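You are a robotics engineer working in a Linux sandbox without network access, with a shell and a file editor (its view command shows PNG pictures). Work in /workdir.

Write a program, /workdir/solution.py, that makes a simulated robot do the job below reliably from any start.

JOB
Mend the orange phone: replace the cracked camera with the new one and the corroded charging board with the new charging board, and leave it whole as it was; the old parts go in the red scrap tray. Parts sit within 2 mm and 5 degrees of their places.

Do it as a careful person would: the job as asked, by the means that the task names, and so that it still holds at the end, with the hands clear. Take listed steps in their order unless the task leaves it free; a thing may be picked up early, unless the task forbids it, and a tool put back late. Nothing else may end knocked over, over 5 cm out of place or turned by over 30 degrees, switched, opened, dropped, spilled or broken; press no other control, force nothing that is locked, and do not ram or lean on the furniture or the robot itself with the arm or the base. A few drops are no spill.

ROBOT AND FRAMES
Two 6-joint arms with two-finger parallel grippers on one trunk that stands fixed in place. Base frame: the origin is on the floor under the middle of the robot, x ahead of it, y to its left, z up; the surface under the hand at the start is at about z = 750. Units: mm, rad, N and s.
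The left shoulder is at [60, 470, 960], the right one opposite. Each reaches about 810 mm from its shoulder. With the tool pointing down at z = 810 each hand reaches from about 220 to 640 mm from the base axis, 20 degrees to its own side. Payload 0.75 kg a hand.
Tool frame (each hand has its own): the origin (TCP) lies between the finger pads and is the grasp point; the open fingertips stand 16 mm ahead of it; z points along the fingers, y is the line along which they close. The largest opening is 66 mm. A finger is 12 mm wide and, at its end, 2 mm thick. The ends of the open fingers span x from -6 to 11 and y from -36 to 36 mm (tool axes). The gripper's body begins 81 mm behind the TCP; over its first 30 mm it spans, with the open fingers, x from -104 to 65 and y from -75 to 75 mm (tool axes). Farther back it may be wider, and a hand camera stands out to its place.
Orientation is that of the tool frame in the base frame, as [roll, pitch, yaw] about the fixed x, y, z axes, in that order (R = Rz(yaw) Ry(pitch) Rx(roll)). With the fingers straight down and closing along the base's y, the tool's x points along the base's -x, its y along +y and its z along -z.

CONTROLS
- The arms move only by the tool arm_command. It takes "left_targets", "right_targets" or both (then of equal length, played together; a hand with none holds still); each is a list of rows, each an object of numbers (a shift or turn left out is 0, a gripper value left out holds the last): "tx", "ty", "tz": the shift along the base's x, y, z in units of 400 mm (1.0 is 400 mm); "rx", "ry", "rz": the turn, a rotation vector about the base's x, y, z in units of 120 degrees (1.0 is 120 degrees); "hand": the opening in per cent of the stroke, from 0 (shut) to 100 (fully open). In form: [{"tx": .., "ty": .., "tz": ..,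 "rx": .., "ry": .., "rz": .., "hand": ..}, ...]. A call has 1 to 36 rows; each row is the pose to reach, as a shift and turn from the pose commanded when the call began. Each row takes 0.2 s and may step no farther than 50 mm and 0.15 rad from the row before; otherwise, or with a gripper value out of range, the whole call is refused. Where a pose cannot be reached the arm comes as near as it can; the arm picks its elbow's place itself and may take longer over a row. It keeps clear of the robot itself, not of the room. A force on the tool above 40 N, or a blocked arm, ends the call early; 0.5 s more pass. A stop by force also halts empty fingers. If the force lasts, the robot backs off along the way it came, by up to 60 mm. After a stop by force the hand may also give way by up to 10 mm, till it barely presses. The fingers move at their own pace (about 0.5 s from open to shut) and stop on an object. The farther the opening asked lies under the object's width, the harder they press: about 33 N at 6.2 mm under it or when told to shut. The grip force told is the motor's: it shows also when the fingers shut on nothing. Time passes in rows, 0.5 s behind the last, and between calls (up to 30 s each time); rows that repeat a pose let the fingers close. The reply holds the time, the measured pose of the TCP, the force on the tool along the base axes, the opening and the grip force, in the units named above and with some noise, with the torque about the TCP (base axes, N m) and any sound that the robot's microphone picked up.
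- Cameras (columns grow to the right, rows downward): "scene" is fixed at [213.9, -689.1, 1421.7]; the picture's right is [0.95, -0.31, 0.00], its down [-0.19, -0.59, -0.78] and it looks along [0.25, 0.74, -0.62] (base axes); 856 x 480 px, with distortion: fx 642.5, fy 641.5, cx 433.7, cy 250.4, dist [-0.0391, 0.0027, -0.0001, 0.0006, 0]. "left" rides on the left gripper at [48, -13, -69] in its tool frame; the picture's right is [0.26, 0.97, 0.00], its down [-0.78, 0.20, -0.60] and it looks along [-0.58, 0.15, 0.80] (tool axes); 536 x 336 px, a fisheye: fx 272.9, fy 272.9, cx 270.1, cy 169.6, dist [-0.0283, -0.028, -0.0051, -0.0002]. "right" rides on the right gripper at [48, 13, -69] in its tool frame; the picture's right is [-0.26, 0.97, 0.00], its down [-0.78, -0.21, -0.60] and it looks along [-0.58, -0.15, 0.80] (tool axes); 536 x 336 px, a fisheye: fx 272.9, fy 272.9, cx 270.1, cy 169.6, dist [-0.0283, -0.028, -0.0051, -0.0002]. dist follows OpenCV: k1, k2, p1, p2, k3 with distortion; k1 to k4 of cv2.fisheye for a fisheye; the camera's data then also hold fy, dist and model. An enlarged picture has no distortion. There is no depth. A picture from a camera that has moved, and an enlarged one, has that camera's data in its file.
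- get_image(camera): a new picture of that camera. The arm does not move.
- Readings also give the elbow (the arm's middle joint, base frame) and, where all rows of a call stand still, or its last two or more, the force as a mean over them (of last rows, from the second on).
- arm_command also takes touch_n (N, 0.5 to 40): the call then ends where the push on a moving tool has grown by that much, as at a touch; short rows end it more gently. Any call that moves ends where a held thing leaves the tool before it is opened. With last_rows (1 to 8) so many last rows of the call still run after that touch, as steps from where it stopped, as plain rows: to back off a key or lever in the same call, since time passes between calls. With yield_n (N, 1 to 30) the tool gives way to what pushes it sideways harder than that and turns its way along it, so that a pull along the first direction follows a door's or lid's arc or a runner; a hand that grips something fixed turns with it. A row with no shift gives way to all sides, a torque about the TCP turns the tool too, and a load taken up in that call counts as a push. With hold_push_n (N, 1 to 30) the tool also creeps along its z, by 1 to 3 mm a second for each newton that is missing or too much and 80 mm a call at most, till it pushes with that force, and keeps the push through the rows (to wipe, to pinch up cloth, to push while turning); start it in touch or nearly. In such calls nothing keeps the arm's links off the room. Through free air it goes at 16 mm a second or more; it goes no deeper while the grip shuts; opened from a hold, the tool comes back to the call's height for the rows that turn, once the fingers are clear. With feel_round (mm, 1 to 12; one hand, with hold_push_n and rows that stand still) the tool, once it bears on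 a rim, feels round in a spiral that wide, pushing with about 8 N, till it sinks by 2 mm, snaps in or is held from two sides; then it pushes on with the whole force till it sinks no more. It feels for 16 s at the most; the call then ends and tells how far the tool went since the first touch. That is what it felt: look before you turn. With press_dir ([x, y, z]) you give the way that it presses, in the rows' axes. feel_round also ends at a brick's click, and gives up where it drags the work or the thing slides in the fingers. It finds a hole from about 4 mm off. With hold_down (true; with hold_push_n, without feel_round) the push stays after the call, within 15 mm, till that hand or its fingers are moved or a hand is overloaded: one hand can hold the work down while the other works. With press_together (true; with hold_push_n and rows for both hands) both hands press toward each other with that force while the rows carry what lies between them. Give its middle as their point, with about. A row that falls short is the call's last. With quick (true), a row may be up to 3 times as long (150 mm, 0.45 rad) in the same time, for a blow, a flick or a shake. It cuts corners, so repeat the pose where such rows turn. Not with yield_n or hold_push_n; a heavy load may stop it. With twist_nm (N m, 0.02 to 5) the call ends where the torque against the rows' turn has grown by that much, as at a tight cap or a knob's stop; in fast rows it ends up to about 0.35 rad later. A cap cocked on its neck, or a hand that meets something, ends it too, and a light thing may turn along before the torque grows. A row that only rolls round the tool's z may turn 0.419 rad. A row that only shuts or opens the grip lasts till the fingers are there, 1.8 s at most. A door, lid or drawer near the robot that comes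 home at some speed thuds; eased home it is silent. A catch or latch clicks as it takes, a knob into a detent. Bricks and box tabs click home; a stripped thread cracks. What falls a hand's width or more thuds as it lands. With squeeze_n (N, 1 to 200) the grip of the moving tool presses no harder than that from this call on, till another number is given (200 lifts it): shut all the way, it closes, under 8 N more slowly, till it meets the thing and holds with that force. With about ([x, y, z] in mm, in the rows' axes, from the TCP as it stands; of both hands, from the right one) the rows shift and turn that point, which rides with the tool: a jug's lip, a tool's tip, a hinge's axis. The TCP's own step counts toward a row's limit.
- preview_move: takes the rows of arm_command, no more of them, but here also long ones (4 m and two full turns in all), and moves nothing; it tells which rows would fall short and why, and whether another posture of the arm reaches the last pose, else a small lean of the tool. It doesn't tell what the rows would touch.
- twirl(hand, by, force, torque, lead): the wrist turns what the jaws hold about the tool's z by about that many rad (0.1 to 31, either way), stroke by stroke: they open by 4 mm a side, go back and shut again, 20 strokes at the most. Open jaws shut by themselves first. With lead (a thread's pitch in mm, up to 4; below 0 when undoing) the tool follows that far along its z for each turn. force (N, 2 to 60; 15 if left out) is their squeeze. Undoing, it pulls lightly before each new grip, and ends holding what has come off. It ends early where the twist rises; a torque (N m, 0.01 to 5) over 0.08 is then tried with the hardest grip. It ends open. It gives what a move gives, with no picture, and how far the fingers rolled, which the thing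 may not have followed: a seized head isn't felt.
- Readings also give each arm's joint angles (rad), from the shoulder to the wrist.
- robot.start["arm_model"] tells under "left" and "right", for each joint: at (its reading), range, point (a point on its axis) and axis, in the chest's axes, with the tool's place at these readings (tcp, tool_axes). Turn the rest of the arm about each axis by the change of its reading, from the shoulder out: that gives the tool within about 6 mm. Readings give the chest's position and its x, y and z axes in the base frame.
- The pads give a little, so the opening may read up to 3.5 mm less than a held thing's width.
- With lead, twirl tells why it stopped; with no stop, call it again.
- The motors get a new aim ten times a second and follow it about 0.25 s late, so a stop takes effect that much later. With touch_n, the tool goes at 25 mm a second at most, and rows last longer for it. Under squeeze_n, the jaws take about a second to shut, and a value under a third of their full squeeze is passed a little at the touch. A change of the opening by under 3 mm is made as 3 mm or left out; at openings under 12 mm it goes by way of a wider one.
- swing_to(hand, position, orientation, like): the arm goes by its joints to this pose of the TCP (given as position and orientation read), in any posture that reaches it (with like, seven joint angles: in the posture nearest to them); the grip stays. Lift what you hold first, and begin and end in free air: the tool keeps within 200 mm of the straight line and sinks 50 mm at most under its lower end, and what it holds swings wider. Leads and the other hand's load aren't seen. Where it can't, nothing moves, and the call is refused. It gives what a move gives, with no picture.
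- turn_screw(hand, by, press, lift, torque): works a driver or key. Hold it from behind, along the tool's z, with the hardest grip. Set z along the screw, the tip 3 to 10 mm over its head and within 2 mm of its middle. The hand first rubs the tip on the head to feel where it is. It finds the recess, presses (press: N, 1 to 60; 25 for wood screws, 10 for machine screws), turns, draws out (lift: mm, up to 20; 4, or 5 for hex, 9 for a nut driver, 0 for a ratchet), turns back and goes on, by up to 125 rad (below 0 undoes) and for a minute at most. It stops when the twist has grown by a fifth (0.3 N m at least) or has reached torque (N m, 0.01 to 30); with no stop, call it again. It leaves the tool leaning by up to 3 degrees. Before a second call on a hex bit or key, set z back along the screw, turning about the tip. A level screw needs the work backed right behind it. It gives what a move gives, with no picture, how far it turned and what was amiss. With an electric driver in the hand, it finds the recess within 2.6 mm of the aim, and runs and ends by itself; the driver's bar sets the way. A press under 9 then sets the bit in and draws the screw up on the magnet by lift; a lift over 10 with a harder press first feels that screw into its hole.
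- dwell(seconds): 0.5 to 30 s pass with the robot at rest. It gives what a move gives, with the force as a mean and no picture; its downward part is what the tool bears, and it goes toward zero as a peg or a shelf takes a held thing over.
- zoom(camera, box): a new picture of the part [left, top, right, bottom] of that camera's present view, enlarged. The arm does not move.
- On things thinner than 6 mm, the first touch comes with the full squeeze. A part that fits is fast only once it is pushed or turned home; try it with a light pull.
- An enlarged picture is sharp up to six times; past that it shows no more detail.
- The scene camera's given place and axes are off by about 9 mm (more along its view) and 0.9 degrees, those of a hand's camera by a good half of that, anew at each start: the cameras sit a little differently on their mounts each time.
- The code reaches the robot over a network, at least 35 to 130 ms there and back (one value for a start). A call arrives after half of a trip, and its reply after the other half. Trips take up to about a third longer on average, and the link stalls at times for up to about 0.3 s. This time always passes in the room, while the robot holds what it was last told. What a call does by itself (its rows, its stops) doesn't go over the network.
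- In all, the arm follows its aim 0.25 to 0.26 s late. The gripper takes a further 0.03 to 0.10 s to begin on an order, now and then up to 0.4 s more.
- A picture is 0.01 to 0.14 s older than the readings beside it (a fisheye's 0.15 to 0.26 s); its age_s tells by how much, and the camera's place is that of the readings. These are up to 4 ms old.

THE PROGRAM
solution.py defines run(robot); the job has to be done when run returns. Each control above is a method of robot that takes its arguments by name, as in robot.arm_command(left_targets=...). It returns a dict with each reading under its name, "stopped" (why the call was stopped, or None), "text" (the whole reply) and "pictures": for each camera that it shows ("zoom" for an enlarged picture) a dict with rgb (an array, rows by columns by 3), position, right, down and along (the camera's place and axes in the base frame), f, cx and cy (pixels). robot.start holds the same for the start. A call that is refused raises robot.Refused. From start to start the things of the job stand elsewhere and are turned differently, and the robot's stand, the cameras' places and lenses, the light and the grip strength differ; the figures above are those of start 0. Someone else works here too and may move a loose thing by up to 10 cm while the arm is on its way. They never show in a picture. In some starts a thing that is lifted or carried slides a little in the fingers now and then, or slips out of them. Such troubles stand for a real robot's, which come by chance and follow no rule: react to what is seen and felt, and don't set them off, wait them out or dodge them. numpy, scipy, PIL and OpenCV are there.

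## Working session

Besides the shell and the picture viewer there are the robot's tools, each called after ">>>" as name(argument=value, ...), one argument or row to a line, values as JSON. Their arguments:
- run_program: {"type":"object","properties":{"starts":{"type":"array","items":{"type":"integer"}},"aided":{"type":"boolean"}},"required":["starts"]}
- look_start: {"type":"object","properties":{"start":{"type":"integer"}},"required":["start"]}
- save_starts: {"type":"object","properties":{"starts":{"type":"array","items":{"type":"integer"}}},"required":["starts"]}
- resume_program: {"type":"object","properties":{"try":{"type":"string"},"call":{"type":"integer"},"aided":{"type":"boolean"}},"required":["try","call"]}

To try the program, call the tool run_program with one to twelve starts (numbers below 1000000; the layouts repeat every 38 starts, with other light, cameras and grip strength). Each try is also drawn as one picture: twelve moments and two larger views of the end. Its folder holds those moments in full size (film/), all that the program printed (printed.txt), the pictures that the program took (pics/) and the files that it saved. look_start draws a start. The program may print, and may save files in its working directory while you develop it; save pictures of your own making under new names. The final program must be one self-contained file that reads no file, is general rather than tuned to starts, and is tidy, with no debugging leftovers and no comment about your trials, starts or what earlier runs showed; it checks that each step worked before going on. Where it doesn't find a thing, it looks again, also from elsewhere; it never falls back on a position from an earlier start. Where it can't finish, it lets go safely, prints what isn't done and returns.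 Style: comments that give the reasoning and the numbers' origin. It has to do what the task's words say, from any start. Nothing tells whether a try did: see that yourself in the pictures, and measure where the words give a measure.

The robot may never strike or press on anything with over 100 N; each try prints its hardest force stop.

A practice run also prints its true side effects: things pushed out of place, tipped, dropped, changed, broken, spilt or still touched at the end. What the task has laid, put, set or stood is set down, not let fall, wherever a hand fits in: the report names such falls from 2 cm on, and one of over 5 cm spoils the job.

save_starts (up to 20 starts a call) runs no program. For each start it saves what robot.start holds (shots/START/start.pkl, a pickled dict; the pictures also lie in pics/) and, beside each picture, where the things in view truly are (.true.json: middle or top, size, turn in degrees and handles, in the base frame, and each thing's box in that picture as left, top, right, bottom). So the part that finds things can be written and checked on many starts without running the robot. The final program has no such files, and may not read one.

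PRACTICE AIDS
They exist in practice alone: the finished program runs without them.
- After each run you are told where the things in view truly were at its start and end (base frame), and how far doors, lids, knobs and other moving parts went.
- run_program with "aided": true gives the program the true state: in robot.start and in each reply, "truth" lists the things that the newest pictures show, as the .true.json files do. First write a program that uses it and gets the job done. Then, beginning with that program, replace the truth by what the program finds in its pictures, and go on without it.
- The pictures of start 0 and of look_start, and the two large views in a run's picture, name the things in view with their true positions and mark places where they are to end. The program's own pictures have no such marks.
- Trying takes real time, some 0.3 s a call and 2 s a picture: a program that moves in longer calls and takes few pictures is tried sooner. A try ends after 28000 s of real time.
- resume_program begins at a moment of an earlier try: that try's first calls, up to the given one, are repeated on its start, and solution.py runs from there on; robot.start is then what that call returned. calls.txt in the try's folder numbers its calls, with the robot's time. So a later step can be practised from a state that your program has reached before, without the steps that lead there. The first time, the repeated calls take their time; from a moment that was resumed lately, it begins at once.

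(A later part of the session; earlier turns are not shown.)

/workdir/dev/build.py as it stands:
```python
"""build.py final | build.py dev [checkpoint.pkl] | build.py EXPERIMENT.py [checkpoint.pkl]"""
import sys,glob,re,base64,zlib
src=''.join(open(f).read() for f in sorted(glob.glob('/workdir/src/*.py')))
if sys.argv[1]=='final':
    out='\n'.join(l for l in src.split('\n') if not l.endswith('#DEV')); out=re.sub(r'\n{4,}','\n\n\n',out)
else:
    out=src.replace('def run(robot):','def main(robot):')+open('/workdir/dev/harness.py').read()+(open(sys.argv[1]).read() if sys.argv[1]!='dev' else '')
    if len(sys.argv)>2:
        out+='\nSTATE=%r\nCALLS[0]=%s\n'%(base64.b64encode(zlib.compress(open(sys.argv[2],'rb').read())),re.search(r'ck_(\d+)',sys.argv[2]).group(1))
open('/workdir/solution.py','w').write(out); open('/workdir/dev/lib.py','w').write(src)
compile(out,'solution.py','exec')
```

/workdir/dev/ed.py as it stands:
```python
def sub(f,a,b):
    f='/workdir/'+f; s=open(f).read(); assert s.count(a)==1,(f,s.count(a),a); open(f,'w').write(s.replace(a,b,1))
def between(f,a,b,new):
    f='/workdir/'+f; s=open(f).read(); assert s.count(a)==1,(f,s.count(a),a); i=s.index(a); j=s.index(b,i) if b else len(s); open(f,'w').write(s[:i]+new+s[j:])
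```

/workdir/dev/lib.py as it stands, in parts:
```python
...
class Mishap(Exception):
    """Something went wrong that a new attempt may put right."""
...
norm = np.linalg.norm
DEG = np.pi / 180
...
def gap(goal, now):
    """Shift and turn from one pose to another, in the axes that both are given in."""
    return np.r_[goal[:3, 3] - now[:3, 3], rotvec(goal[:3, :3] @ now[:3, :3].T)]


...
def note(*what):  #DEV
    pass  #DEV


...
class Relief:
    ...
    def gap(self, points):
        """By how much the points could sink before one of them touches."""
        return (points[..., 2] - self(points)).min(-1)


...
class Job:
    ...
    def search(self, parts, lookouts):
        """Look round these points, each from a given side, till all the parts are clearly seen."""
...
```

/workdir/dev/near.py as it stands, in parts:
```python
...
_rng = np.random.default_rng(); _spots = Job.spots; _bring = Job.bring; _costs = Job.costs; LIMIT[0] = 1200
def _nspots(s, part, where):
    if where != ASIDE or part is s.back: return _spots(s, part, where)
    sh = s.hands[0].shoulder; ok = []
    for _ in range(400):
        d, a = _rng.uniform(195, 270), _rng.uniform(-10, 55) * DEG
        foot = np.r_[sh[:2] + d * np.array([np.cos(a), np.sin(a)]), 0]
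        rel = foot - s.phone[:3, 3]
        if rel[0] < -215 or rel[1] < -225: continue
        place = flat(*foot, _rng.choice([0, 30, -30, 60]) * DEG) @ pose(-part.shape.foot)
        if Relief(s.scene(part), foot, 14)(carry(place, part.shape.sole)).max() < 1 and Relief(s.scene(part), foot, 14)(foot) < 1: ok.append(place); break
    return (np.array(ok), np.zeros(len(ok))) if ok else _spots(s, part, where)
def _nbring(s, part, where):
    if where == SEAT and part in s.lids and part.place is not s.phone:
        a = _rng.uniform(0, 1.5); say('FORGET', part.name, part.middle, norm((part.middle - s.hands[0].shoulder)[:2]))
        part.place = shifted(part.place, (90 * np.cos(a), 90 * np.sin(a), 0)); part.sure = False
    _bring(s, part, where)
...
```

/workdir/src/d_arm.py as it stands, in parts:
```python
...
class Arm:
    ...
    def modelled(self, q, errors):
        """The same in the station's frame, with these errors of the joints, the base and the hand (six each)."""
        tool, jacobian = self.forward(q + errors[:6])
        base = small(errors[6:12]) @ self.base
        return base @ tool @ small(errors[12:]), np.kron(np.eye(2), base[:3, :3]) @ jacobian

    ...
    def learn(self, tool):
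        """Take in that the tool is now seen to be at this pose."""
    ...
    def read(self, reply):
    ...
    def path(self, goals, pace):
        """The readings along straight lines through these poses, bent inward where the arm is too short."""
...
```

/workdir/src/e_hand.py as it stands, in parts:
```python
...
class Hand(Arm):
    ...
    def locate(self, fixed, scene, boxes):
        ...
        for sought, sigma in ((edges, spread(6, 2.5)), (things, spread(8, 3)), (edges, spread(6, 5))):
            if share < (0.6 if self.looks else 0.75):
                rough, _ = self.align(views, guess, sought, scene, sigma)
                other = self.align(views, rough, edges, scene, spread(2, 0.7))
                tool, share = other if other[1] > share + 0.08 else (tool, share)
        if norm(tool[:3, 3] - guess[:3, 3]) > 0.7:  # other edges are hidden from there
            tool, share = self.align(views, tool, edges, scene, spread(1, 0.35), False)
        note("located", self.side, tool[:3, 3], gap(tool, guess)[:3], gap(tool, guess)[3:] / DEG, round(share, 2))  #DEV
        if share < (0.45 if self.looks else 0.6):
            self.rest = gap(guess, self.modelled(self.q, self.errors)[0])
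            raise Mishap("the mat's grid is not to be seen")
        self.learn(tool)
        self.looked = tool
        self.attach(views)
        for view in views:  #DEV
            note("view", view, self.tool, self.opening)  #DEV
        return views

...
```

>>> run_program(
  starts=[194,195,196,211,213,217],
  aided=true,
)

```text
start 194: the program ran to its end; ended at 692 s after 394 calls; force stops 0; side effects: none; picture: runs/038_start194/film.png
truly, at the start (base frame, mm): phone chassis middle [450.0, -194.0, 782.0], turned -90.0 degrees; new camera middle [401.0, -49.0, 764.0], turned -90.0 degrees; new charging board middle [339.0, -49.0, 763.0], turned -90.0 degrees; phone back middle [450.0, -194.0, 786.0], turned -90.0 degrees; cracked camera middle [501.0, -177.0, 786.0], turned -90.0 degrees; red scrap tray top [520.0, -49.0, 754.0], turned -90.0 degrees; cleaning caddy middle [450.0, 147.0, 761.0], turned -90.0 degrees; scrap tray middle [520.0, -49.0, 760.0], turned -90.0 degrees; battery cell middle [325.0, -455.0, 763.0], turned -90.0 degrees; contact plate middle [440.0, -500.0, 762.0], turned -90.0 degrees; battery cell middle [325.0, -489.0, 763.0], turned -90.0 degrees; cell spacer middle [545.0, -500.0, 760.0], turned -90.0 degrees; battery cell middle [325.0, -523.0, 763.0], turned -90.0 degrees; battery cell middle [325.0, -557.0, 763.0], turned -90.0 degrees; leaflet middle [712.0, -216.0, 883.0], turned -88.0 degrees; battery cell middle [325.0, -591.0, 763.0], turned -90.0 degrees
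truly, at the end (base frame, mm): phone chassis middle [450.0, -194.0, 782.0], turned -90.0 degrees; new camera middle [401.0, -49.0, 764.0], turned -90.0 degrees; new charging board middle [339.0, -49.0, 763.0], turned -90.0 degrees; mainboard cover middle [496.0, -194.0, 786.0], turned -90.0 degrees; phone back middle [450.0, -194.0, 786.0], turned -90.0 degrees; cracked camera middle [501.0, -177.0, 786.0], turned -90.0 degrees; red scrap tray top [520.0, -49.0, 754.0], turned -90.0 degrees; battery cell middle [325.0, -455.0, 763.0], turned -90.0 degrees; polishing cloth middle [437.0, 439.0, 769.0], its own corners [[398.0, 439.0, 751.0], [456.0, 363.0, 751.0], [380.0, 464.0, 776.0], [455.0, 559.0, 751.0]], 23% lying open; battery cell middle [325.0, -489.0, 763.0], turned -90.0 degrees; battery cell middle [325.0, -523.0, 763.0], turned -90.0 degrees; cleaning caddy middle [450.0, 147.0, 761.0], turned -90.0 degrees; contact plate middle [440.0, -500.0, 762.0], turned -90.0 degrees; battery cell middle [325.0, -557.0, 763.0], turned -90.0 degrees; battery cell middle [325.0, -591.0, 763.0], turned -90.0 degrees; cell spacer middle [545.0, -500.0, 760.0], turned -90.0 degrees
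Trying again: stopped in row 25 (right hand): the held thing left the tool; the commanded pose is now the measured one
The phone is mended.

start 195: the program ran to its end; ended at 699 s after 400 calls; force stops 0; side effects: none; picture: runs/038_start195/film.png
truly, at the start (base frame, mm): phone chassis middle [450.0, -194.0, 782.0], turned -90.0 degrees; new camera middle [401.0, -49.0, 764.0], turned -90.0 degrees; new charging board middle [339.0, -47.0, 763.0], turned -88.0 degrees; phone back middle [450.0, -194.0, 786.0], turned -90.0 degrees; battery cell middle [325.0, -455.0, 763.0], turned -90.0 degrees; cleaning caddy middle [450.0, 147.0, 761.0], turned -90.0 degrees; contact plate middle [440.0, -500.0, 762.0], turned -90.0 degrees; battery cell middle [325.0, -489.0, 763.0], turned -90.0 degrees; battery cell middle [325.0, -523.0, 763.0], turned -90.0 degrees; cell spacer middle [545.0, -500.0, 760.0], turned -90.0 degrees; battery cell middle [325.0, -557.0, 763.0], turned -90.0 degrees; scrap tray middle [549.0, -87.0, 760.0], turned -125.0 degrees; battery cell middle [325.0, -591.0, 763.0], turned -90.0 degrees; battery cell middle [325.0, -625.0, 763.0], turned -90.0 degrees; power bank foot middle [465.0, -665.0, 762.0], turned -90.0 degrees; leaflet middle [756.0, -212.0, 883.0], turned -89.0 degrees
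truly, at the end (base frame, mm): phone chassis middle [450.0, -194.0, 782.0], turned -90.0 degrees; new camera middle [401.0, -49.0, 764.0], turned -90.0 degrees; new charging board middle [339.0, -47.0, 763.0], turned -88.0 degrees; mainboard cover middle [496.0, -194.0, 786.0], turned -90.0 degrees; phone back middle [450.0, -194.0, 786.0], turned -90.0 degrees; cracked camera middle [501.0, -177.0, 786.0], turned -90.0 degrees; red scrap tray top [549.0, -87.0, 754.0], turned -125.0 degrees; battery cell middle [325.0, -455.0, 763.0], turned -90.0 degrees; polishing cloth middle [437.0, 439.0, 769.0], its own corners [[398.0, 439.0, 751.0], [456.0, 363.0, 751.0], [380.0, 464.0, 776.0], [455.0, 559.0, 751.0]], 23% lying open; battery cell middle [325.0, -489.0, 763.0], turned -90.0 degrees; battery cell middle [325.0, -523.0, 763.0], turned -90.0 degrees; cleaning caddy middle [450.0, 147.0, 761.0], turned -90.0 degrees; contact plate middle [440.0, -500.0, 762.0], turned -90.0 degrees; battery cell middle [325.0, -557.0, 763.0], turned -90.0 degrees; battery cell middle [325.0, -591.0, 763.0], turned -90.0 degrees; cell spacer middle [545.0, -500.0, 760.0], turned -90.0 degrees
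The phone is mended.

start 196: the program ran to its end; ended at 691 s after 377 calls; force stops 0; side effects: none; picture: runs/038_start196/film.png
truly, at the start (base frame, mm): phone chassis middle [450.0, -194.0, 782.0], turned -90.0 degrees; new camera middle [401.0, -49.0, 764.0], turned -90.0 degrees; new charging board middle [339.0, -49.0, 763.0], turned -90.0 degrees; phone back middle [450.0, -194.0, 786.0], turned -90.0 degrees; cracked camera middle [501.0, -177.0, 786.0], turned -90.0 degrees; red scrap tray top [549.0, -90.0, 754.0], turned -129.0 degrees; battery cell middle [325.0, -455.0, 763.0], turned -90.0 degrees; battery cell middle [325.0, -489.0, 763.0], turned -90.0 degrees; contact plate middle [440.0, -500.0, 762.0], turned -90.0 degrees; battery cell middle [325.0, -523.0, 763.0], turned -90.0 degrees; cleaning caddy middle [450.0, 147.0, 761.0], turned -90.0 degrees; cell spacer middle [545.0, -500.0, 760.0], turned -90.0 degrees; battery cell middle [325.0, -557.0, 763.0], turned -90.0 degrees; scrap tray middle [549.0, -90.0, 760.0], turned -129.0 degrees; battery cell middle [325.0, -591.0, 763.0], turned -90.0 degrees; battery cell middle [325.0, -625.0, 763.0], turned -90.0 degrees
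truly, at the end (base frame, mm): phone chassis middle [450.0, -194.0, 782.0], turned -90.0 degrees; new camera middle [401.0, -49.0, 764.0], turned -90.0 degrees; new charging board middle [339.0, -49.0, 763.0], turned -90.0 degrees; mainboard cover middle [496.0, -194.0, 786.0], turned -90.0 degrees; phone back middle [450.0, -194.0, 786.0], turned -90.0 degrees; cracked camera middle [501.0, -177.0, 786.0], turned -90.0 degrees; red scrap tray top [549.0, -90.0, 754.0], turned -129.0 degrees; battery cell middle [325.0, -455.0, 763.0], turned -90.0 degrees; battery cell middle [325.0, -489.0, 763.0], turned -90.0 degrees; polishing cloth middle [437.0, 439.0, 769.0], its own corners [[398.0, 439.0, 751.0], [456.0, 363.0, 751.0], [380.0, 464.0, 776.0], [455.0, 559.0, 751.0]], 23% lying open; battery cell middle [325.0, -523.0, 763.0], turned -90.0 degrees; cleaning caddy middle [450.0, 147.0, 761.0], turned -90.0 degrees; contact plate middle [440.0, -500.0, 762.0], turned -90.0 degrees; battery cell middle [325.0, -557.0, 763.0], turned -90.0 degrees; battery cell middle [325.0, -591.0, 763.0], turned -90.0 degrees; cell spacer middle [545.0, -500.0, 760.0], turned -90.0 degrees
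The phone is mended.

start 211: the program ran to its end; ended at 739 s after 400 calls; force stops 0; side effects: none; picture: runs/038_start211/film.png
truly, at the start (base frame, mm): phone chassis middle [450.0, -194.0, 782.0], turned -90.0 degrees; new camera middle [401.0, -49.0, 764.0], turned -90.0 degrees; new charging board middle [339.0, -49.0, 763.0], turned -90.0 degrees; phone back middle [450.0, -194.0, 786.0], turned -90.0 degrees; red scrap tray top [540.0, -83.0, 754.0], turned -94.0 degrees; cleaning caddy middle [450.0, 147.0, 761.0], turned -90.0 degrees; scrap tray middle [540.0, -83.0, 760.0], turned -94.0 degrees; battery cell middle [325.0, -455.0, 763.0], turned -90.0 degrees; battery cell middle [325.0, -489.0, 763.0], turned -90.0 degrees; contact plate middle [440.0, -500.0, 762.0], turned -90.0 degrees; battery cell middle [325.0, -523.0, 763.0], turned -90.0 degrees; leaflet middle [743.0, -105.0, 883.0], turned -88.0 degrees; battery cell middle [325.0, -557.0, 763.0], turned -90.0 degrees; cell spacer middle [545.0, -500.0, 760.0], turned -90.0 degrees; battery cell middle [325.0, -591.0, 763.0], turned -90.0 degrees
truly, at the end (base frame, mm): phone chassis middle [450.0, -194.0, 782.0], turned -90.0 degrees; new camera middle [401.0, -49.0, 764.0], turned -90.0 degrees; new charging board middle [339.0, -49.0, 763.0], turned -90.0 degrees; mainboard cover middle [496.0, -194.0, 786.0], turned -90.0 degrees; phone back middle [450.0, -194.0, 786.0], turned -90.0 degrees; cracked camera middle [501.0, -177.0, 786.0], turned -90.0 degrees; red scrap tray top [540.0, -83.0, 754.0], turned -94.0 degrees; battery cell middle [325.0, -455.0, 763.0], turned -90.0 degrees; polishing cloth middle [437.0, 439.0, 769.0], its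 own corners [[398.0, 439.0, 751.0], [456.0, 363.0, 751.0], [380.0, 464.0, 776.0], [455.0, 559.0, 751.0]], 23% lying open; battery cell middle [325.0, -489.0, 763.0], turned -90.0 degrees; battery cell middle [325.0, -523.0, 763.0], turned -90.0 degrees; cleaning caddy middle [450.0, 147.0, 761.0], turned -90.0 degrees; contact plate middle [440.0, -500.0, 762.0], turned -90.0 degrees; battery cell middle [325.0, -557.0, 763.0], turned -90.0 degrees; battery cell middle [325.0, -591.0, 763.0], turned -90.0 degrees; cell spacer middle [545.0, -500.0, 760.0], turned -90.0 degrees
Trying again: stopped in row 20 (right hand): the held thing left the tool; the commanded pose is now the measured one
Trying again: a row fell short
The phone is mended.

start 213: the program ran to its end; ended at 722 s after 392 calls; force stops 0; side effects: none; picture: runs/038_start213/film.png
truly, at the start (base frame, mm): phone chassis middle [450.0, -194.0, 782.0], turned -90.0 degrees; new camera middle [401.0, -49.0, 764.0], turned -90.0 degrees; new charging board middle [339.0, -49.0, 763.0], turned -90.0 degrees; phone back middle [450.0, -194.0, 786.0], turned -90.0 degrees; red scrap tray top [509.0, -80.0, 754.0], turned 93.0 degrees; cleaning caddy middle [450.0, 147.0, 761.0], turned -90.0 degrees; scrap tray middle [509.0, -80.0, 760.0], turned 93.0 degrees; battery cell middle [325.0, -455.0, 763.0], turned -90.0 degrees; battery cell middle [325.0, -489.0, 763.0], turned -90.0 degrees; contact plate middle [440.0, -500.0, 762.0], turned -90.0 degrees; battery cell middle [325.0, -523.0, 763.0], turned -90.0 degrees; cell spacer middle [545.0, -500.0, 760.0], turned -90.0 degrees; battery cell middle [325.0, -557.0, 763.0], turned -90.0 degrees; battery cell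 middle [325.0, -591.0, 763.0], turned -90.0 degrees; leaflet middle [729.0, -147.0, 883.0], turned -89.0 degrees; battery cell middle [325.0, -625.0, 763.0], turned -90.0 degrees
truly, at the end (base frame, mm): phone chassis middle [450.0, -194.0, 782.0], turned -90.0 degrees; new camera middle [401.0, -49.0, 764.0], turned -90.0 degrees; new charging board middle [339.0, -49.0, 763.0], turned -90.0 degrees; mainboard cover middle [496.0, -194.0, 786.0], turned -90.0 degrees; phone back middle [450.0, -194.0, 786.0], turned -90.0 degrees; cracked camera middle [501.0, -177.0, 786.0], turned -90.0 degrees; red scrap tray top [509.0, -80.0, 754.0], turned 93.0 degrees; battery cell middle [325.0, -455.0, 763.0], turned -90.0 degrees; polishing cloth middle [437.0, 439.0, 769.0], its own corners [[398.0, 439.0, 751.0], [456.0, 363.0, 751.0], [380.0, 464.0, 776.0], [455.0, 559.0, 751.0]], 23% lying open; battery cell middle [325.0, -489.0, 763.0], turned -90.0 degrees; battery cell middle [325.0, -523.0, 763.0], turned -90.0 degrees; cleaning caddy middle [450.0, 147.0, 761.0], turned -90.0 degrees; contact plate middle [440.0, -500.0, 762.0], turned -90.0 degrees; battery cell middle [325.0, -557.0, 763.0], turned -90.0 degrees; battery cell middle [325.0, -591.0, 763.0], turned -90.0 degrees; scrap tray middle [509.0, -80.0, 760.0], turned 93.0 degrees
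The phone is mended.

start 217: the program ran to its end; ended at 743 s after 413 calls; force stops 0; side effects: none; picture: runs/038_start217/film.png
truly, at the start (base frame, mm): phone chassis middle [450.0, -194.0, 782.0], turned -90.0 degrees; new camera middle [401.0, -49.0, 764.0], turned -90.0 degrees; new charging board middle [339.0, -49.0, 763.0], turned -90.0 degrees; phone back middle [450.0, -194.0, 786.0], turned -90.0 degrees; red scrap tray top [537.0, -67.0, 754.0], turned -72.0 degrees; battery cell middle [325.0, -455.0, 763.0], turned -90.0 degrees; battery cell middle [325.0, -489.0, 763.0], turned -90.0 degrees; cleaning caddy middle [450.0, 147.0, 761.0], turned -90.0 degrees; battery cell middle [325.0, -523.0, 763.0], turned -90.0 degrees; contact plate middle [440.0, -500.0, 762.0], turned -90.0 degrees; scrap tray middle [537.0, -67.0, 760.0], turned -72.0 degrees; battery cell middle [325.0, -557.0, 763.0], turned -90.0 degrees; battery cell middle [325.0, -591.0, 763.0], turned -90.0 degrees; cell spacer middle [545.0, -500.0, 760.0], turned -90.0 degrees; battery cell middle [325.0, -625.0, 763.0], turned -90.0 degrees; power bank foot middle [465.0, -665.0, 762.0], turned -90.0 degrees
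truly, at the end (base frame, mm): phone chassis middle [450.0, -194.0, 782.0], turned -90.0 degrees; new camera middle [401.0, -49.0, 764.0], turned -90.0 degrees; new charging board middle [339.0, -49.0, 763.0], turned -90.0 degrees; mainboard cover middle [496.0, -194.0, 786.0], turned -90.0 degrees; phone back middle [450.0, -194.0, 786.0], turned -90.0 degrees; cracked camera middle [501.0, -177.0, 786.0], turned -90.0 degrees; battery cell middle [325.0, -455.0, 763.0], turned -90.0 degrees; polishing cloth middle [437.0, 439.0, 769.0], its own corners [[398.0, 439.0, 751.0], [456.0, 363.0, 751.0], [380.0, 464.0, 776.0], [455.0, 559.0, 751.0]], 23% lying open; battery cell middle [325.0, -489.0, 763.0], turned -90.0 degrees; cleaning caddy middle [450.0, 147.0, 761.0], turned -90.0 degrees; battery cell middle [325.0, -523.0, 763.0], turned -90.0 degrees; contact plate middle [440.0, -500.0, 762.0], turned -90.0 degrees; battery cell middle [325.0, -557.0, 763.0], turned -90.0 degrees; battery cell middle [325.0, -591.0, 763.0], turned -90.0 degrees; cell spacer middle [545.0, -500.0, 760.0], turned -90.0 degrees; battery cell middle [325.0, -625.0, 763.0], turned -90.0 degrees
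Trying again: the mat's grid is not to be seen
The phone is mended.
```

```bash
cd /workdir && for s in 194 195 196 211 213 217; do echo == $s; grep -E "FORGET|MISHAP|STOPPED|inspected|laid|out of reach" runs/038_start$s/out.txt | tail -n +5 | cut -c1-200; done; grep -B14 -A6 "fell short" runs/038_start211/out.txt | cut -c1-300;  grep -B8 -A6 "MISHAP" runs/038_start217/out.txt | cut -c1-200
```

```text
== 194
[75] laid -0.8837062198557746
[96] MISHAP stopped in row 25 (right hand): the held thing left the tool; the commanded pose is now the measured one
[106] inspected battery [-140.58 -150.72   -0.5 ] yaw 20.3 tilt 0.1 |true [-141. -151.    0.] 20 0 0.90
[129] laid 0.5137408981524914
[153] laid 0.18432733698141845
[157] FORGET mainboard cover [ 242.97 -282.14   -0.03] 257.5356653136205
[165] inspected mainboard cover [-178.32  -10.3     1.27] yaw 62.3 tilt 3.7 |true [-210.  -95.    0.] 60 0 0.01
[174] inspected mainboard cover [-209.86  -94.9     0.36] yaw 59.9 tilt 1.8 |true [-210.  -95.    0.] 60 0 0.96
[207] FORGET speaker housing [ 294.19 -406.07    0.07] 241.22109369099724
[215] inspected speaker housing [ -74.69 -187.51   -0.42] yaw 58.2 tilt 2.9 |true [-159. -220.    0.] 60 4 0.02
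[224] inspected speaker housing [-158.62 -219.27    1.95] yaw 59.7 tilt 4.4 |true [-159. -220.    0.] 60 4 0.94
[269] FORGET battery [ 311.93 -338.18   -0.02] 281.05105584861036
[277] inspected battery [-126.88  -60.84   -1.21] yaw 19.8 tilt 2.5 |true [-141. -151.    0.] 20 0 0.02
[286] inspected battery [-140.56 -150.74   -0.58] yaw 20.3 tilt 0.1 |true [-141. -151.    0.] 20 0 0.91
[320] FORGET phone back [ 452.25 -292.52   -0.24] 427.5994663761473
[326] inspected phone back [ 45.97 -19.2   -0.38] yaw -1.1 tilt 4.0 |true [  -1. -105.    0.] 0 0 0.19
[335] inspected phone back [  -0.62 -105.13   -0.84] yaw 0.2 tilt 0.8 |true [  -1. -105.    0.] 0 0 1.00
== 195
[71] laid -0.783499750146099
[95] laid -0.491909681299596
[125] laid 1.2735560237162176
[154] laid 0.034177524704134044
[158] FORGET mainboard cover [ 332.49 -262.17   -0.12] 335.85971821857817
[166] inspected mainboard cover [-71.83   8.07  39.58] yaw 91.0 tilt 1.3 |true [-121.  -75.    0.] 30 0 0.40
[177] inspected mainboard cover [-120.23  -74.9    -0.01] yaw 30.2 tilt 0.8 |true [-121.  -75.    0.] 30 0 0.95
[221] FORGET speaker housing [ 294.43 -412.05    0.08] 239.2055186565682
[229] inspected speaker housing [ -68.43 -209.25    0.43] yaw -30.1 tilt 2.6 |true [-159. -225.    0.] -31 10 0.01
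[238] inspected speaker housing [-158.2  -224.53    1.76] yaw -30.9 tilt 11.5 |true [-159. -225.    0.] -31 10 0.94
[283] FORGET battery [ 295.9  -337.38   -0.4 ] 265.84353083027963
[291] inspected battery [-94.68 -87.29  -4.68] yaw -0.7 tilt 2.6 |true [-157. -150.    0.] 0 0 0.59
[300] inspected battery [-156.58 -150.04   -0.81] yaw -0.5 tilt 0.2 |true [-157. -150.    0.] 0 0 0.87
[336] FORGET phone back [ 452.02 -292.66   -0.39] 426.3711630880975
[342] inspected phone back [  91.19 -105.34   -2.59] yaw -0.0 tilt 2.0 |true [  -1. -105.    0.] 0 0 0.45
[351] inspected phone back [  -0.85 -105.32   -0.89] yaw -0.1 tilt 1.0 |true [  -1. -105.    0.] 0 0 1.00
== 196
[71] laid 0.07184526636184074
[95] laid -0.5804847231426535
[120] laid -0.133450917151265
[144] laid -0.4578769925405126
[148] FORGET mainboard cover [ 309.82 -344.25   -0.13] 264.3811058320576
[156] inspected mainboard cover [-50.71 -99.88   3.18] yaw 0.2 tilt 5.4 |true [-143. -157.    0.] 30 0 0.42
[165] inspected mainboard cover [-142.96 -156.89   -0.54] yaw 30.1 tilt 1.3 |true [-143. -157.    0.] 30 0 1.00
[204] FORGET speaker housing [ 240.87 -274.17    0.02] 253.91791384175565
[212] inspected speaker housing [-164.89   -9.29   -3.42] yaw 26.7 tilt 3.0 |true [-213.  -87.    0.] 30 0 0.01
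[221] inspected speaker housing [-211.95  -86.7     0.1 ] yaw 30.2 tilt 1.6 |true [-213.  -87.    0.] 30 0 0.94
[259] FORGET battery [ 259.84 -398.2    -0.39] 197.10029974636743
[265] inspected battery [-111.02 -172.91   -1.99] yaw 30.0 tilt 0.6 |true [-194. -212.    0.] 30 0 0.02
[274] inspected battery [-192.91 -210.81   -1.16] yaw 30.1 tilt 0.3 |true [-194. -212.    0.] 30 0 0.97
[307] FORGET phone back [ 453.84 -292.1    -0.27] 416.8115518596719
[313] inspected phone back [ 54.31 -42.17  -4.6 ] yaw -1.2 tilt 8.8 |true [   1. -105.    0.] 0 0 0.42
[322] inspected phone back [   0.55 -104.81   -0.74] yaw 0.1 tilt 0.8 |true [   1. -105.    0.] 0 0 1.00
== 211
[74] laid -0.5153787450950418
[94] MISHAP stopped in row 20 (right hand): the held thing left the tool; the commanded pose is now the measured one
[104] inspected battery [-109.56  -82.79   -0.25] yaw -15.8 tilt 0.4 |true [-110.  -83.    0.] -16 0 0.93
[126]    TEXT ["right hand out of reach, approached as far as the arm can: row 2 (row 2: the arm would meet the robot's body; short by 5.0 mm and 0.0 rad)"]
[126] MISHAP a row fell short
[136] laid -0.16794053423919308
[161] laid -0.48060195717596343
[165] FORGET mainboard cover [ 256.79 -317.99   -0.11] 235.96481100645187
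[173] inspected mainboard cover [-164.15  -45.29   -4.56] yaw 0.2 tilt 0.7 |true [-197. -131.    0.] 0 0 0.29
[182] inspected mainboard cover [-195.96 -130.55   -0.46] yaw -0.2 tilt 1.4 |true [-197. -131.    0.] 0 0 1.00
[214] FORGET speaker housing [ 347.44 -337.89   -0.01] 304.4768528922364
[222] inspected speaker housing [ -13.83 -140.93    1.69] yaw 59.1 tilt 3.0 |true [-106. -151.    0.] 60 0 0.02
[233] inspected speaker housing [-105.16 -150.6     0.19] yaw 60.0 tilt 0.6 |true [-106. -151.    0.] 60 0 0.86
[279] FORGET battery [ 342.97 -270.17   -0.01] 333.46760629560185
[287] inspected battery [-66.82  -0.73   0.36] yaw -23.3 tilt 8.9 |true [-110.  -83.    0.] -16 0 0.16
[298] inspected battery [-109.59  -82.82   -0.12] yaw -15.8 tilt 0.3 |true [-110.  -83.    0.] -16 0 0.86
[332] FORGET phone back [ 451.56 -293.33   -0.26] 416.60816508377746
[338] inspected phone back [ 23.71 -25.75  31.14] yaw -167.5 tilt 39.7 |true [  -1. -106.    0.] 0 0 0.30
[347] inspected phone back [  -1.25 -106.09   -0.82] yaw 0.0 tilt 0.9 |true [  -1. -106.    0.] 0 0 0.95
== 213
[76] laid -0.713657166240175
[100] laid -0.8122417379142348
[124] laid 0.25167682498488375
[148] laid 0.4324765015789893
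[152] FORGET mainboard cover [ 349.21 -291.32   -0.15] 330.75864276357385
[160] inspected mainboard cover [ 14.72 -57.04  -4.87] yaw -88.9 tilt 6.6 |true [-104. -104.    0.] 0 0 0.73
[171] inspected mainboard cover [-103.39 -103.98    0.04] yaw 0.1 tilt 0.8 |true [-104. -104.    0.] 0 0 0.90
[223] FORGET speaker housing [ 253.23 -287.71    0.01] 257.01324475846434
[231] inspected speaker housing [-147.89  -25.65    5.2 ] yaw 0.5 tilt 3.3 |true [-200. -100.    0.] 0 0 0.15
[240] inspected speaker housing [-199.34 -100.44    0.25] yaw 0.1 tilt 0.7 |true [-200. -100.    0.] 0 0 0.79
[281] FORGET battery [ 299.93 -393.62   -0.42] 243.42626209449492
[287] inspected battery [-110.21 -122.17   -2.54] yaw 0.0 tilt 6.0 |true [-153. -207.    0.] 0 0 0.34
[296] inspected battery [-152.39 -206.34   -1.18] yaw 0.3 tilt 0.8 |true [-153. -207.    0.] 0 0 0.95
[327] FORGET phone back [ 452.3  -292.1    -0.24] 422.4932060186666
[333] inspected phone back [  5.15 -16.13  14.41] yaw -0.3 tilt 6.7 |true [  -1. -105.    0.] 0 0 0.64
[342] inspected phone back [  -0.83 -105.02   -0.74] yaw -0.1 tilt 0.8 |true [  -1. -105.    0.] 0 0 0.98
== 217
[71] laid -0.43778752505308915
[98] laid -0.2994864153752488
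[123] laid -0.2845130434703833
[148] laid 0.1497064837791413
[152] FORGET mainboard cover [ 250.22 -285.36   -0.05] 262.20527628668964
[160] inspected mainboard cover [-171.46  -13.98   -2.19] yaw 0.0 tilt 7.5 |true [-203.  -98.    0.] 0 0 0.23
[169] inspected mainboard cover [-202.4   -97.97   -0.27] yaw 0.2 tilt 1.0 |true [-203.  -98.    0.] 0 0 1.00
[202] FORGET speaker housing [ 316.38 -389.47   -0.03] 268.08516115173023
[210] inspected speaker housing [ -78.75 -132.97   -3.52] yaw 1.5 tilt 11.9 |true [-137. -203.    0.] -1 0 0.17
[219] inspected speaker housing [-136.26 -202.05   -0.18] yaw -0.6 tilt 0.7 |true [-137. -203.    0.] -1 0 0.96
[258] FORGET battery [ 246.59 -387.24   -0.34] 202.94150070107
[264] inspected battery [-118.85 -174.66   -0.49] yaw -31.8 tilt 4.0 |true [-207. -201.    0.] -30 0 0.02
[273] inspected battery [-205.94 -199.87   -1.05] yaw -29.8 tilt 0.1 |true [-207. -201.    0.] -30 0 0.91
[286] MISHAP the mat's grid is not to be seen
[296] laid -0.4712696895501267
[335] FORGET phone back [ 452.33 -292.18   -0.33] 429.4810777350256
[341] inspected phone back [ 90.22 -95.29  -3.75] yaw -0.0 tilt 0.1 |true [  -1. -105.    0.] 0 0 0.16
[350] inspected phone back [  -0.96 -104.79   -0.79] yaw 0.2 tilt 1.0 |true [  -1. -105.    0.] 0 0 1.00
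[110] located right [ 406.01 -186.95   61.91] [-0.16 -0.19 -0.27] [-0.01 -0.08 -0.01] 0.86
[110] see speaker housing [-50.71  -0.01  33.2 ] yaw 0.1 tilt 0.1 off [-0.06 -0.01  0.1 ] |true [-51.   0.  33.] 0 0 0.91
[112]       settle 1 [0.06 0.26 0.08] [0.02 0.07 0.03]
[113]    down [0.32 0.28 0.94] [ 0.21 -0.25 -0.03]
[115]       settle 2 [-0.23 -0.08 -0.36] [-0.08  0.15  0.04]
[116]    TEXT ['heard: pop']
[116] gripped 57.1 [0.4 0.1 0.1]
[118] located right [ 405.7  -187.33   51.64] [ 0.04 -0.13  0.18] [0.19 0.04 0.13] 0.86
[118] load speaker housing [-50.38  -0.02  33.27] yaw 0.2 tilt 0.4 off [ 0.27 -0.02  0.17] |true [-51.   0.  33.] 0 0 0.95 [-0.19 -0.15 -0.11 -0.1  -0.4   0.11]
[122] located right [ 406.05 -187.     64.73] [-0.47  0.16  0.02] [ 0.05 -0.08  0.03] 0.84
[122] load speaker housing [-49.98   0.37  46.4 ] yaw 0.2 tilt 0.8 off [ 0.67  0.37 13.3 ] |true [-50.   1.  46.] 0 0 0.89 [-0.05  0.01  0.06  0.03 -0.05  0.  ]
[125] located right [ 242.04 -276.92   43.2 ] [0.81 0.13 0.29] [-0.07  0.34  0.05] 0.85
[125] load speaker housing [-212.29  -92.63   24.78] yaw 60.0 tilt 0.1 |true [-213.  -93.   25.] 60 0 0.93 [ 0.1  -0.02 -0.13 -0.13 -0.02  0.01]
[126]    TEXT ["right hand out of reach, approached as far as the arm can: row 2 (row 2: the arm would meet the robot's body; short by 5.0 mm and 0.0 rad)"]
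[126] MISHAP a row fell short
[131] located right [ 242.17 -276.6    51.89] [-0.35  0.58  0.61] [-0.1   0.14 -0.04] 0.81
[131] load speaker housing [-212.14  -92.31   33.47] yaw 59.7 tilt 0.1 |true [-213.  -92.   33.] 59 0 0.92 [ 0.    0.    0.    0.01  0.01 -0.  ]
[134] located right [ 348.52 -334.01   41.9 ] [-0.23  0.06 -0.8 ] [ 0.05 -0.45  0.03] 0.8
[134] load speaker housing [-105.73 -149.7    23.48] yaw 60.3 tilt 0.3 |true [-106. -150.   24.] 60 0 0.91 [-0.02  0.    0.02 -0.03  0.06 -0.  ]
[135]       settle 0 [0.28 0.41 0.13] [ 0.12 -0.15 -0.12]
[136] laid -0.16794053423919308
[277] see battery [-206.02 -199.89   -0.37] yaw -29.8 tilt 0.1 |true [-207. -201.    0.] -30 0 0.93
[280] located right [ 248.95 -388.43   28.06] [0.26 0.25 0.2 ] [-0.01 -0.04  0.05] 0.71
[280] see battery [-205.93 -199.91   -0.57] yaw -29.8 tilt 0.1 |true [-207. -201.    0.] -30 0 0.97
[282]       settle 1 [-0.39  0.29  0.61] [ 0.01 -0.09 -0.11]
[283]    down [ 0.44 -0.26  0.25] [ 0.03 -0.02  0.22]
[283]       settle 0 [-0.44  0.26 -0.25] [-0.03  0.02 -0.22]
[284] gripped 52.9 [-0.66 -0.66  0.08]
[286] located right [ 249.28 -389.84   17.12] [ 0.13 -0.05 -0.14] [-0.01  0.01 -0.02] 0.38
[286] MISHAP the mat's grid is not to be seen
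[291] located right [ 249.11 -389.14   25.29] [-0.81  0.02 -0.22] [-0.05  0.07  0.13] 0.5
[291] load battery [-206.33 -200.13    7.55] yaw -29.5 tilt 0.8 |true [-208. -201.    8.] -29 0 0.97 [ 0.32 -0.02  0.01  0.12 -0.74 -0.1 ]
[294] located right [ 320.85 -323.05   41.26] [0.28 0.02 0.51] [-0.05  0.01 -0.14] 0.83
[294] load battery [-135.37 -135.69   23.5 ] yaw -0.3 tilt 0.6 |true [-136. -136.   24.] 0 1 0.94 [-0.04  0.01 -0.08 -0.12  0.34 -0.08]
[295]       settle 0 [ 0.82  0.26 -0.68] [ 0.13  0.23 -0.36]
[296] laid -0.4712696895501267
```

```bash
cd /workdir && python3 - <<'E'
import glob,re,numpy as np
for f in sorted(glob.glob('runs/0[23]*/out.txt')):
    L=open(f).read().split('\n'); P=None
    for i,l in enumerate(L):
        m=re.search(r'TRUTH moved (.*) \[(.*)\] -> \[(.*)\] (\S+) (\S+)',l)
        if m and any('is not where it was' in x or 'inspected' in x for x in L[i:i+12]) and not any('left the tool' in x or 'DROP' in x or 'missed' in x for x in L[max(0,i-8):i]):
            a,b=(np.array(eval(m.group(k))) for k in (2,3))
            if np.linalg.norm((a-b)[:2])>25 and abs(a[2]-b[2])<14:
                ph=[x for x in L if '] phone [' in x]
                P=np.array([float(v) for v in ph[0].split('[')[2].split(']')[0].split()])[:2]-(2.6,6.6) if ph else np.zeros(2)
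                print(f[5:18],m.group(1),(a[:2]-P).round(),a[2],'->',(b[:2]-P).round(),b[2],round(np.linalg.norm((a-b)[:2])),m.group(4))
E
```

```text
023_start0/ou phone back [ 450. -199.] 753.0 -> [ 449. -168.] 758.0 31 -89.0
024_start0/ou phone back [ 450. -199.] 753.0 -> [ 449. -168.] 758.0 31 -89.0
029_start50/o leaflet [340.  -3.] 883.0 -> [314. 603.] 883.0 607 -90.0
030_start80/o speaker housing [-121.  -30.] 753.0 -> [-184.   36.] 753.0 91 -91.0
032_start117/ phone back [ 3. 46.] 774.0 -> [ 5. 76.] 780.0 30 83.0
032_start132/ mainboard cover [  30. -166.] 753.0 -> [ -50. -166.] 753.0 80 0.0
033_start155/ mainboard cover [  30. -165.] 753.0 -> [ -20. -192.] 753.0 57 0.0
033_start156/ slim battery [-122.  -90.] 752.0 -> [-180.  -43.] 752.0 75 -89.0
033_start165/ slim battery [-136.  -90.] 752.0 -> [-146.  -26.] 752.0 65 -66.0
037_start103/ speaker housing [ -90. -149.] 753.0 -> [-166. -192.] 753.0 87 -60.0
```

```bash
cd /workdir && python3 - <<'E'
import sys; sys.path.insert(0,'dev')
from ed import sub
sub('src/e_hand.py','''        if share < (0.45 if self.looks else 0.6):
            self.rest = gap(guess, self.modelled(self.q, self.errors)[0])
            raise Mishap("the mat's grid is not to be seen")
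        self.learn(tool)
        self.looked = tool
''','''        if share >= (0.45 if self.looks else 0.6):
            self.learn(tool)
            self.looked = tool
        else:  # beside the mat; what earlier looks have taught holds to a millimetre or two near the last of them
            self.rest = gap(guess, self.modelled(self.q, self.errors)[0])
            if self.looked is None or len(self.looks) < 8 or norm(gap(guess, self.looked)[:3]) > 150:
                raise Mishap("the mat's grid is not to be seen")
            note("RECKONED")  #DEV
''')
E
python3 - <<'E'
s=open('/workdir/dev/near.py').read()
s=s.replace('''        d, a = _rng.uniform(195, 270), _rng.uniform(-10, 55) * DEG
        foot = np.r_[sh[:2] + d * np.array([np.cos(a), np.sin(a)]), 0]
        rel = foot - s.phone[:3, 3]
        if rel[0] < -215 or rel[1] < -225: continue
''','''        rel = np.array([_rng.uniform(-240, 60), _rng.uniform(-250, 60), 0]); foot = rel + s.phone[:3, 3]
        if rel[0] > -215 and rel[1] > -222 or norm((foot - sh)[:2]) < 205 or foot[1] < -395 or rel[0] < -215 and rel[1] < -222: continue
''').replace("_rng.choice([0, 30, -30, 60])","_rng.choice([0, 30, -30, 0, -90])").replace("a = _rng.uniform(0, 1.5);","a = np.arctan2(*(s.phone[:3, 3] - part.middle)[1::-1]) + _rng.uniform(-.5, .5);")
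open('/workdir/dev/near2.py','w').write(s)
E
python3 dev/build.py dev/near2.py
```

```text
(no output)
```

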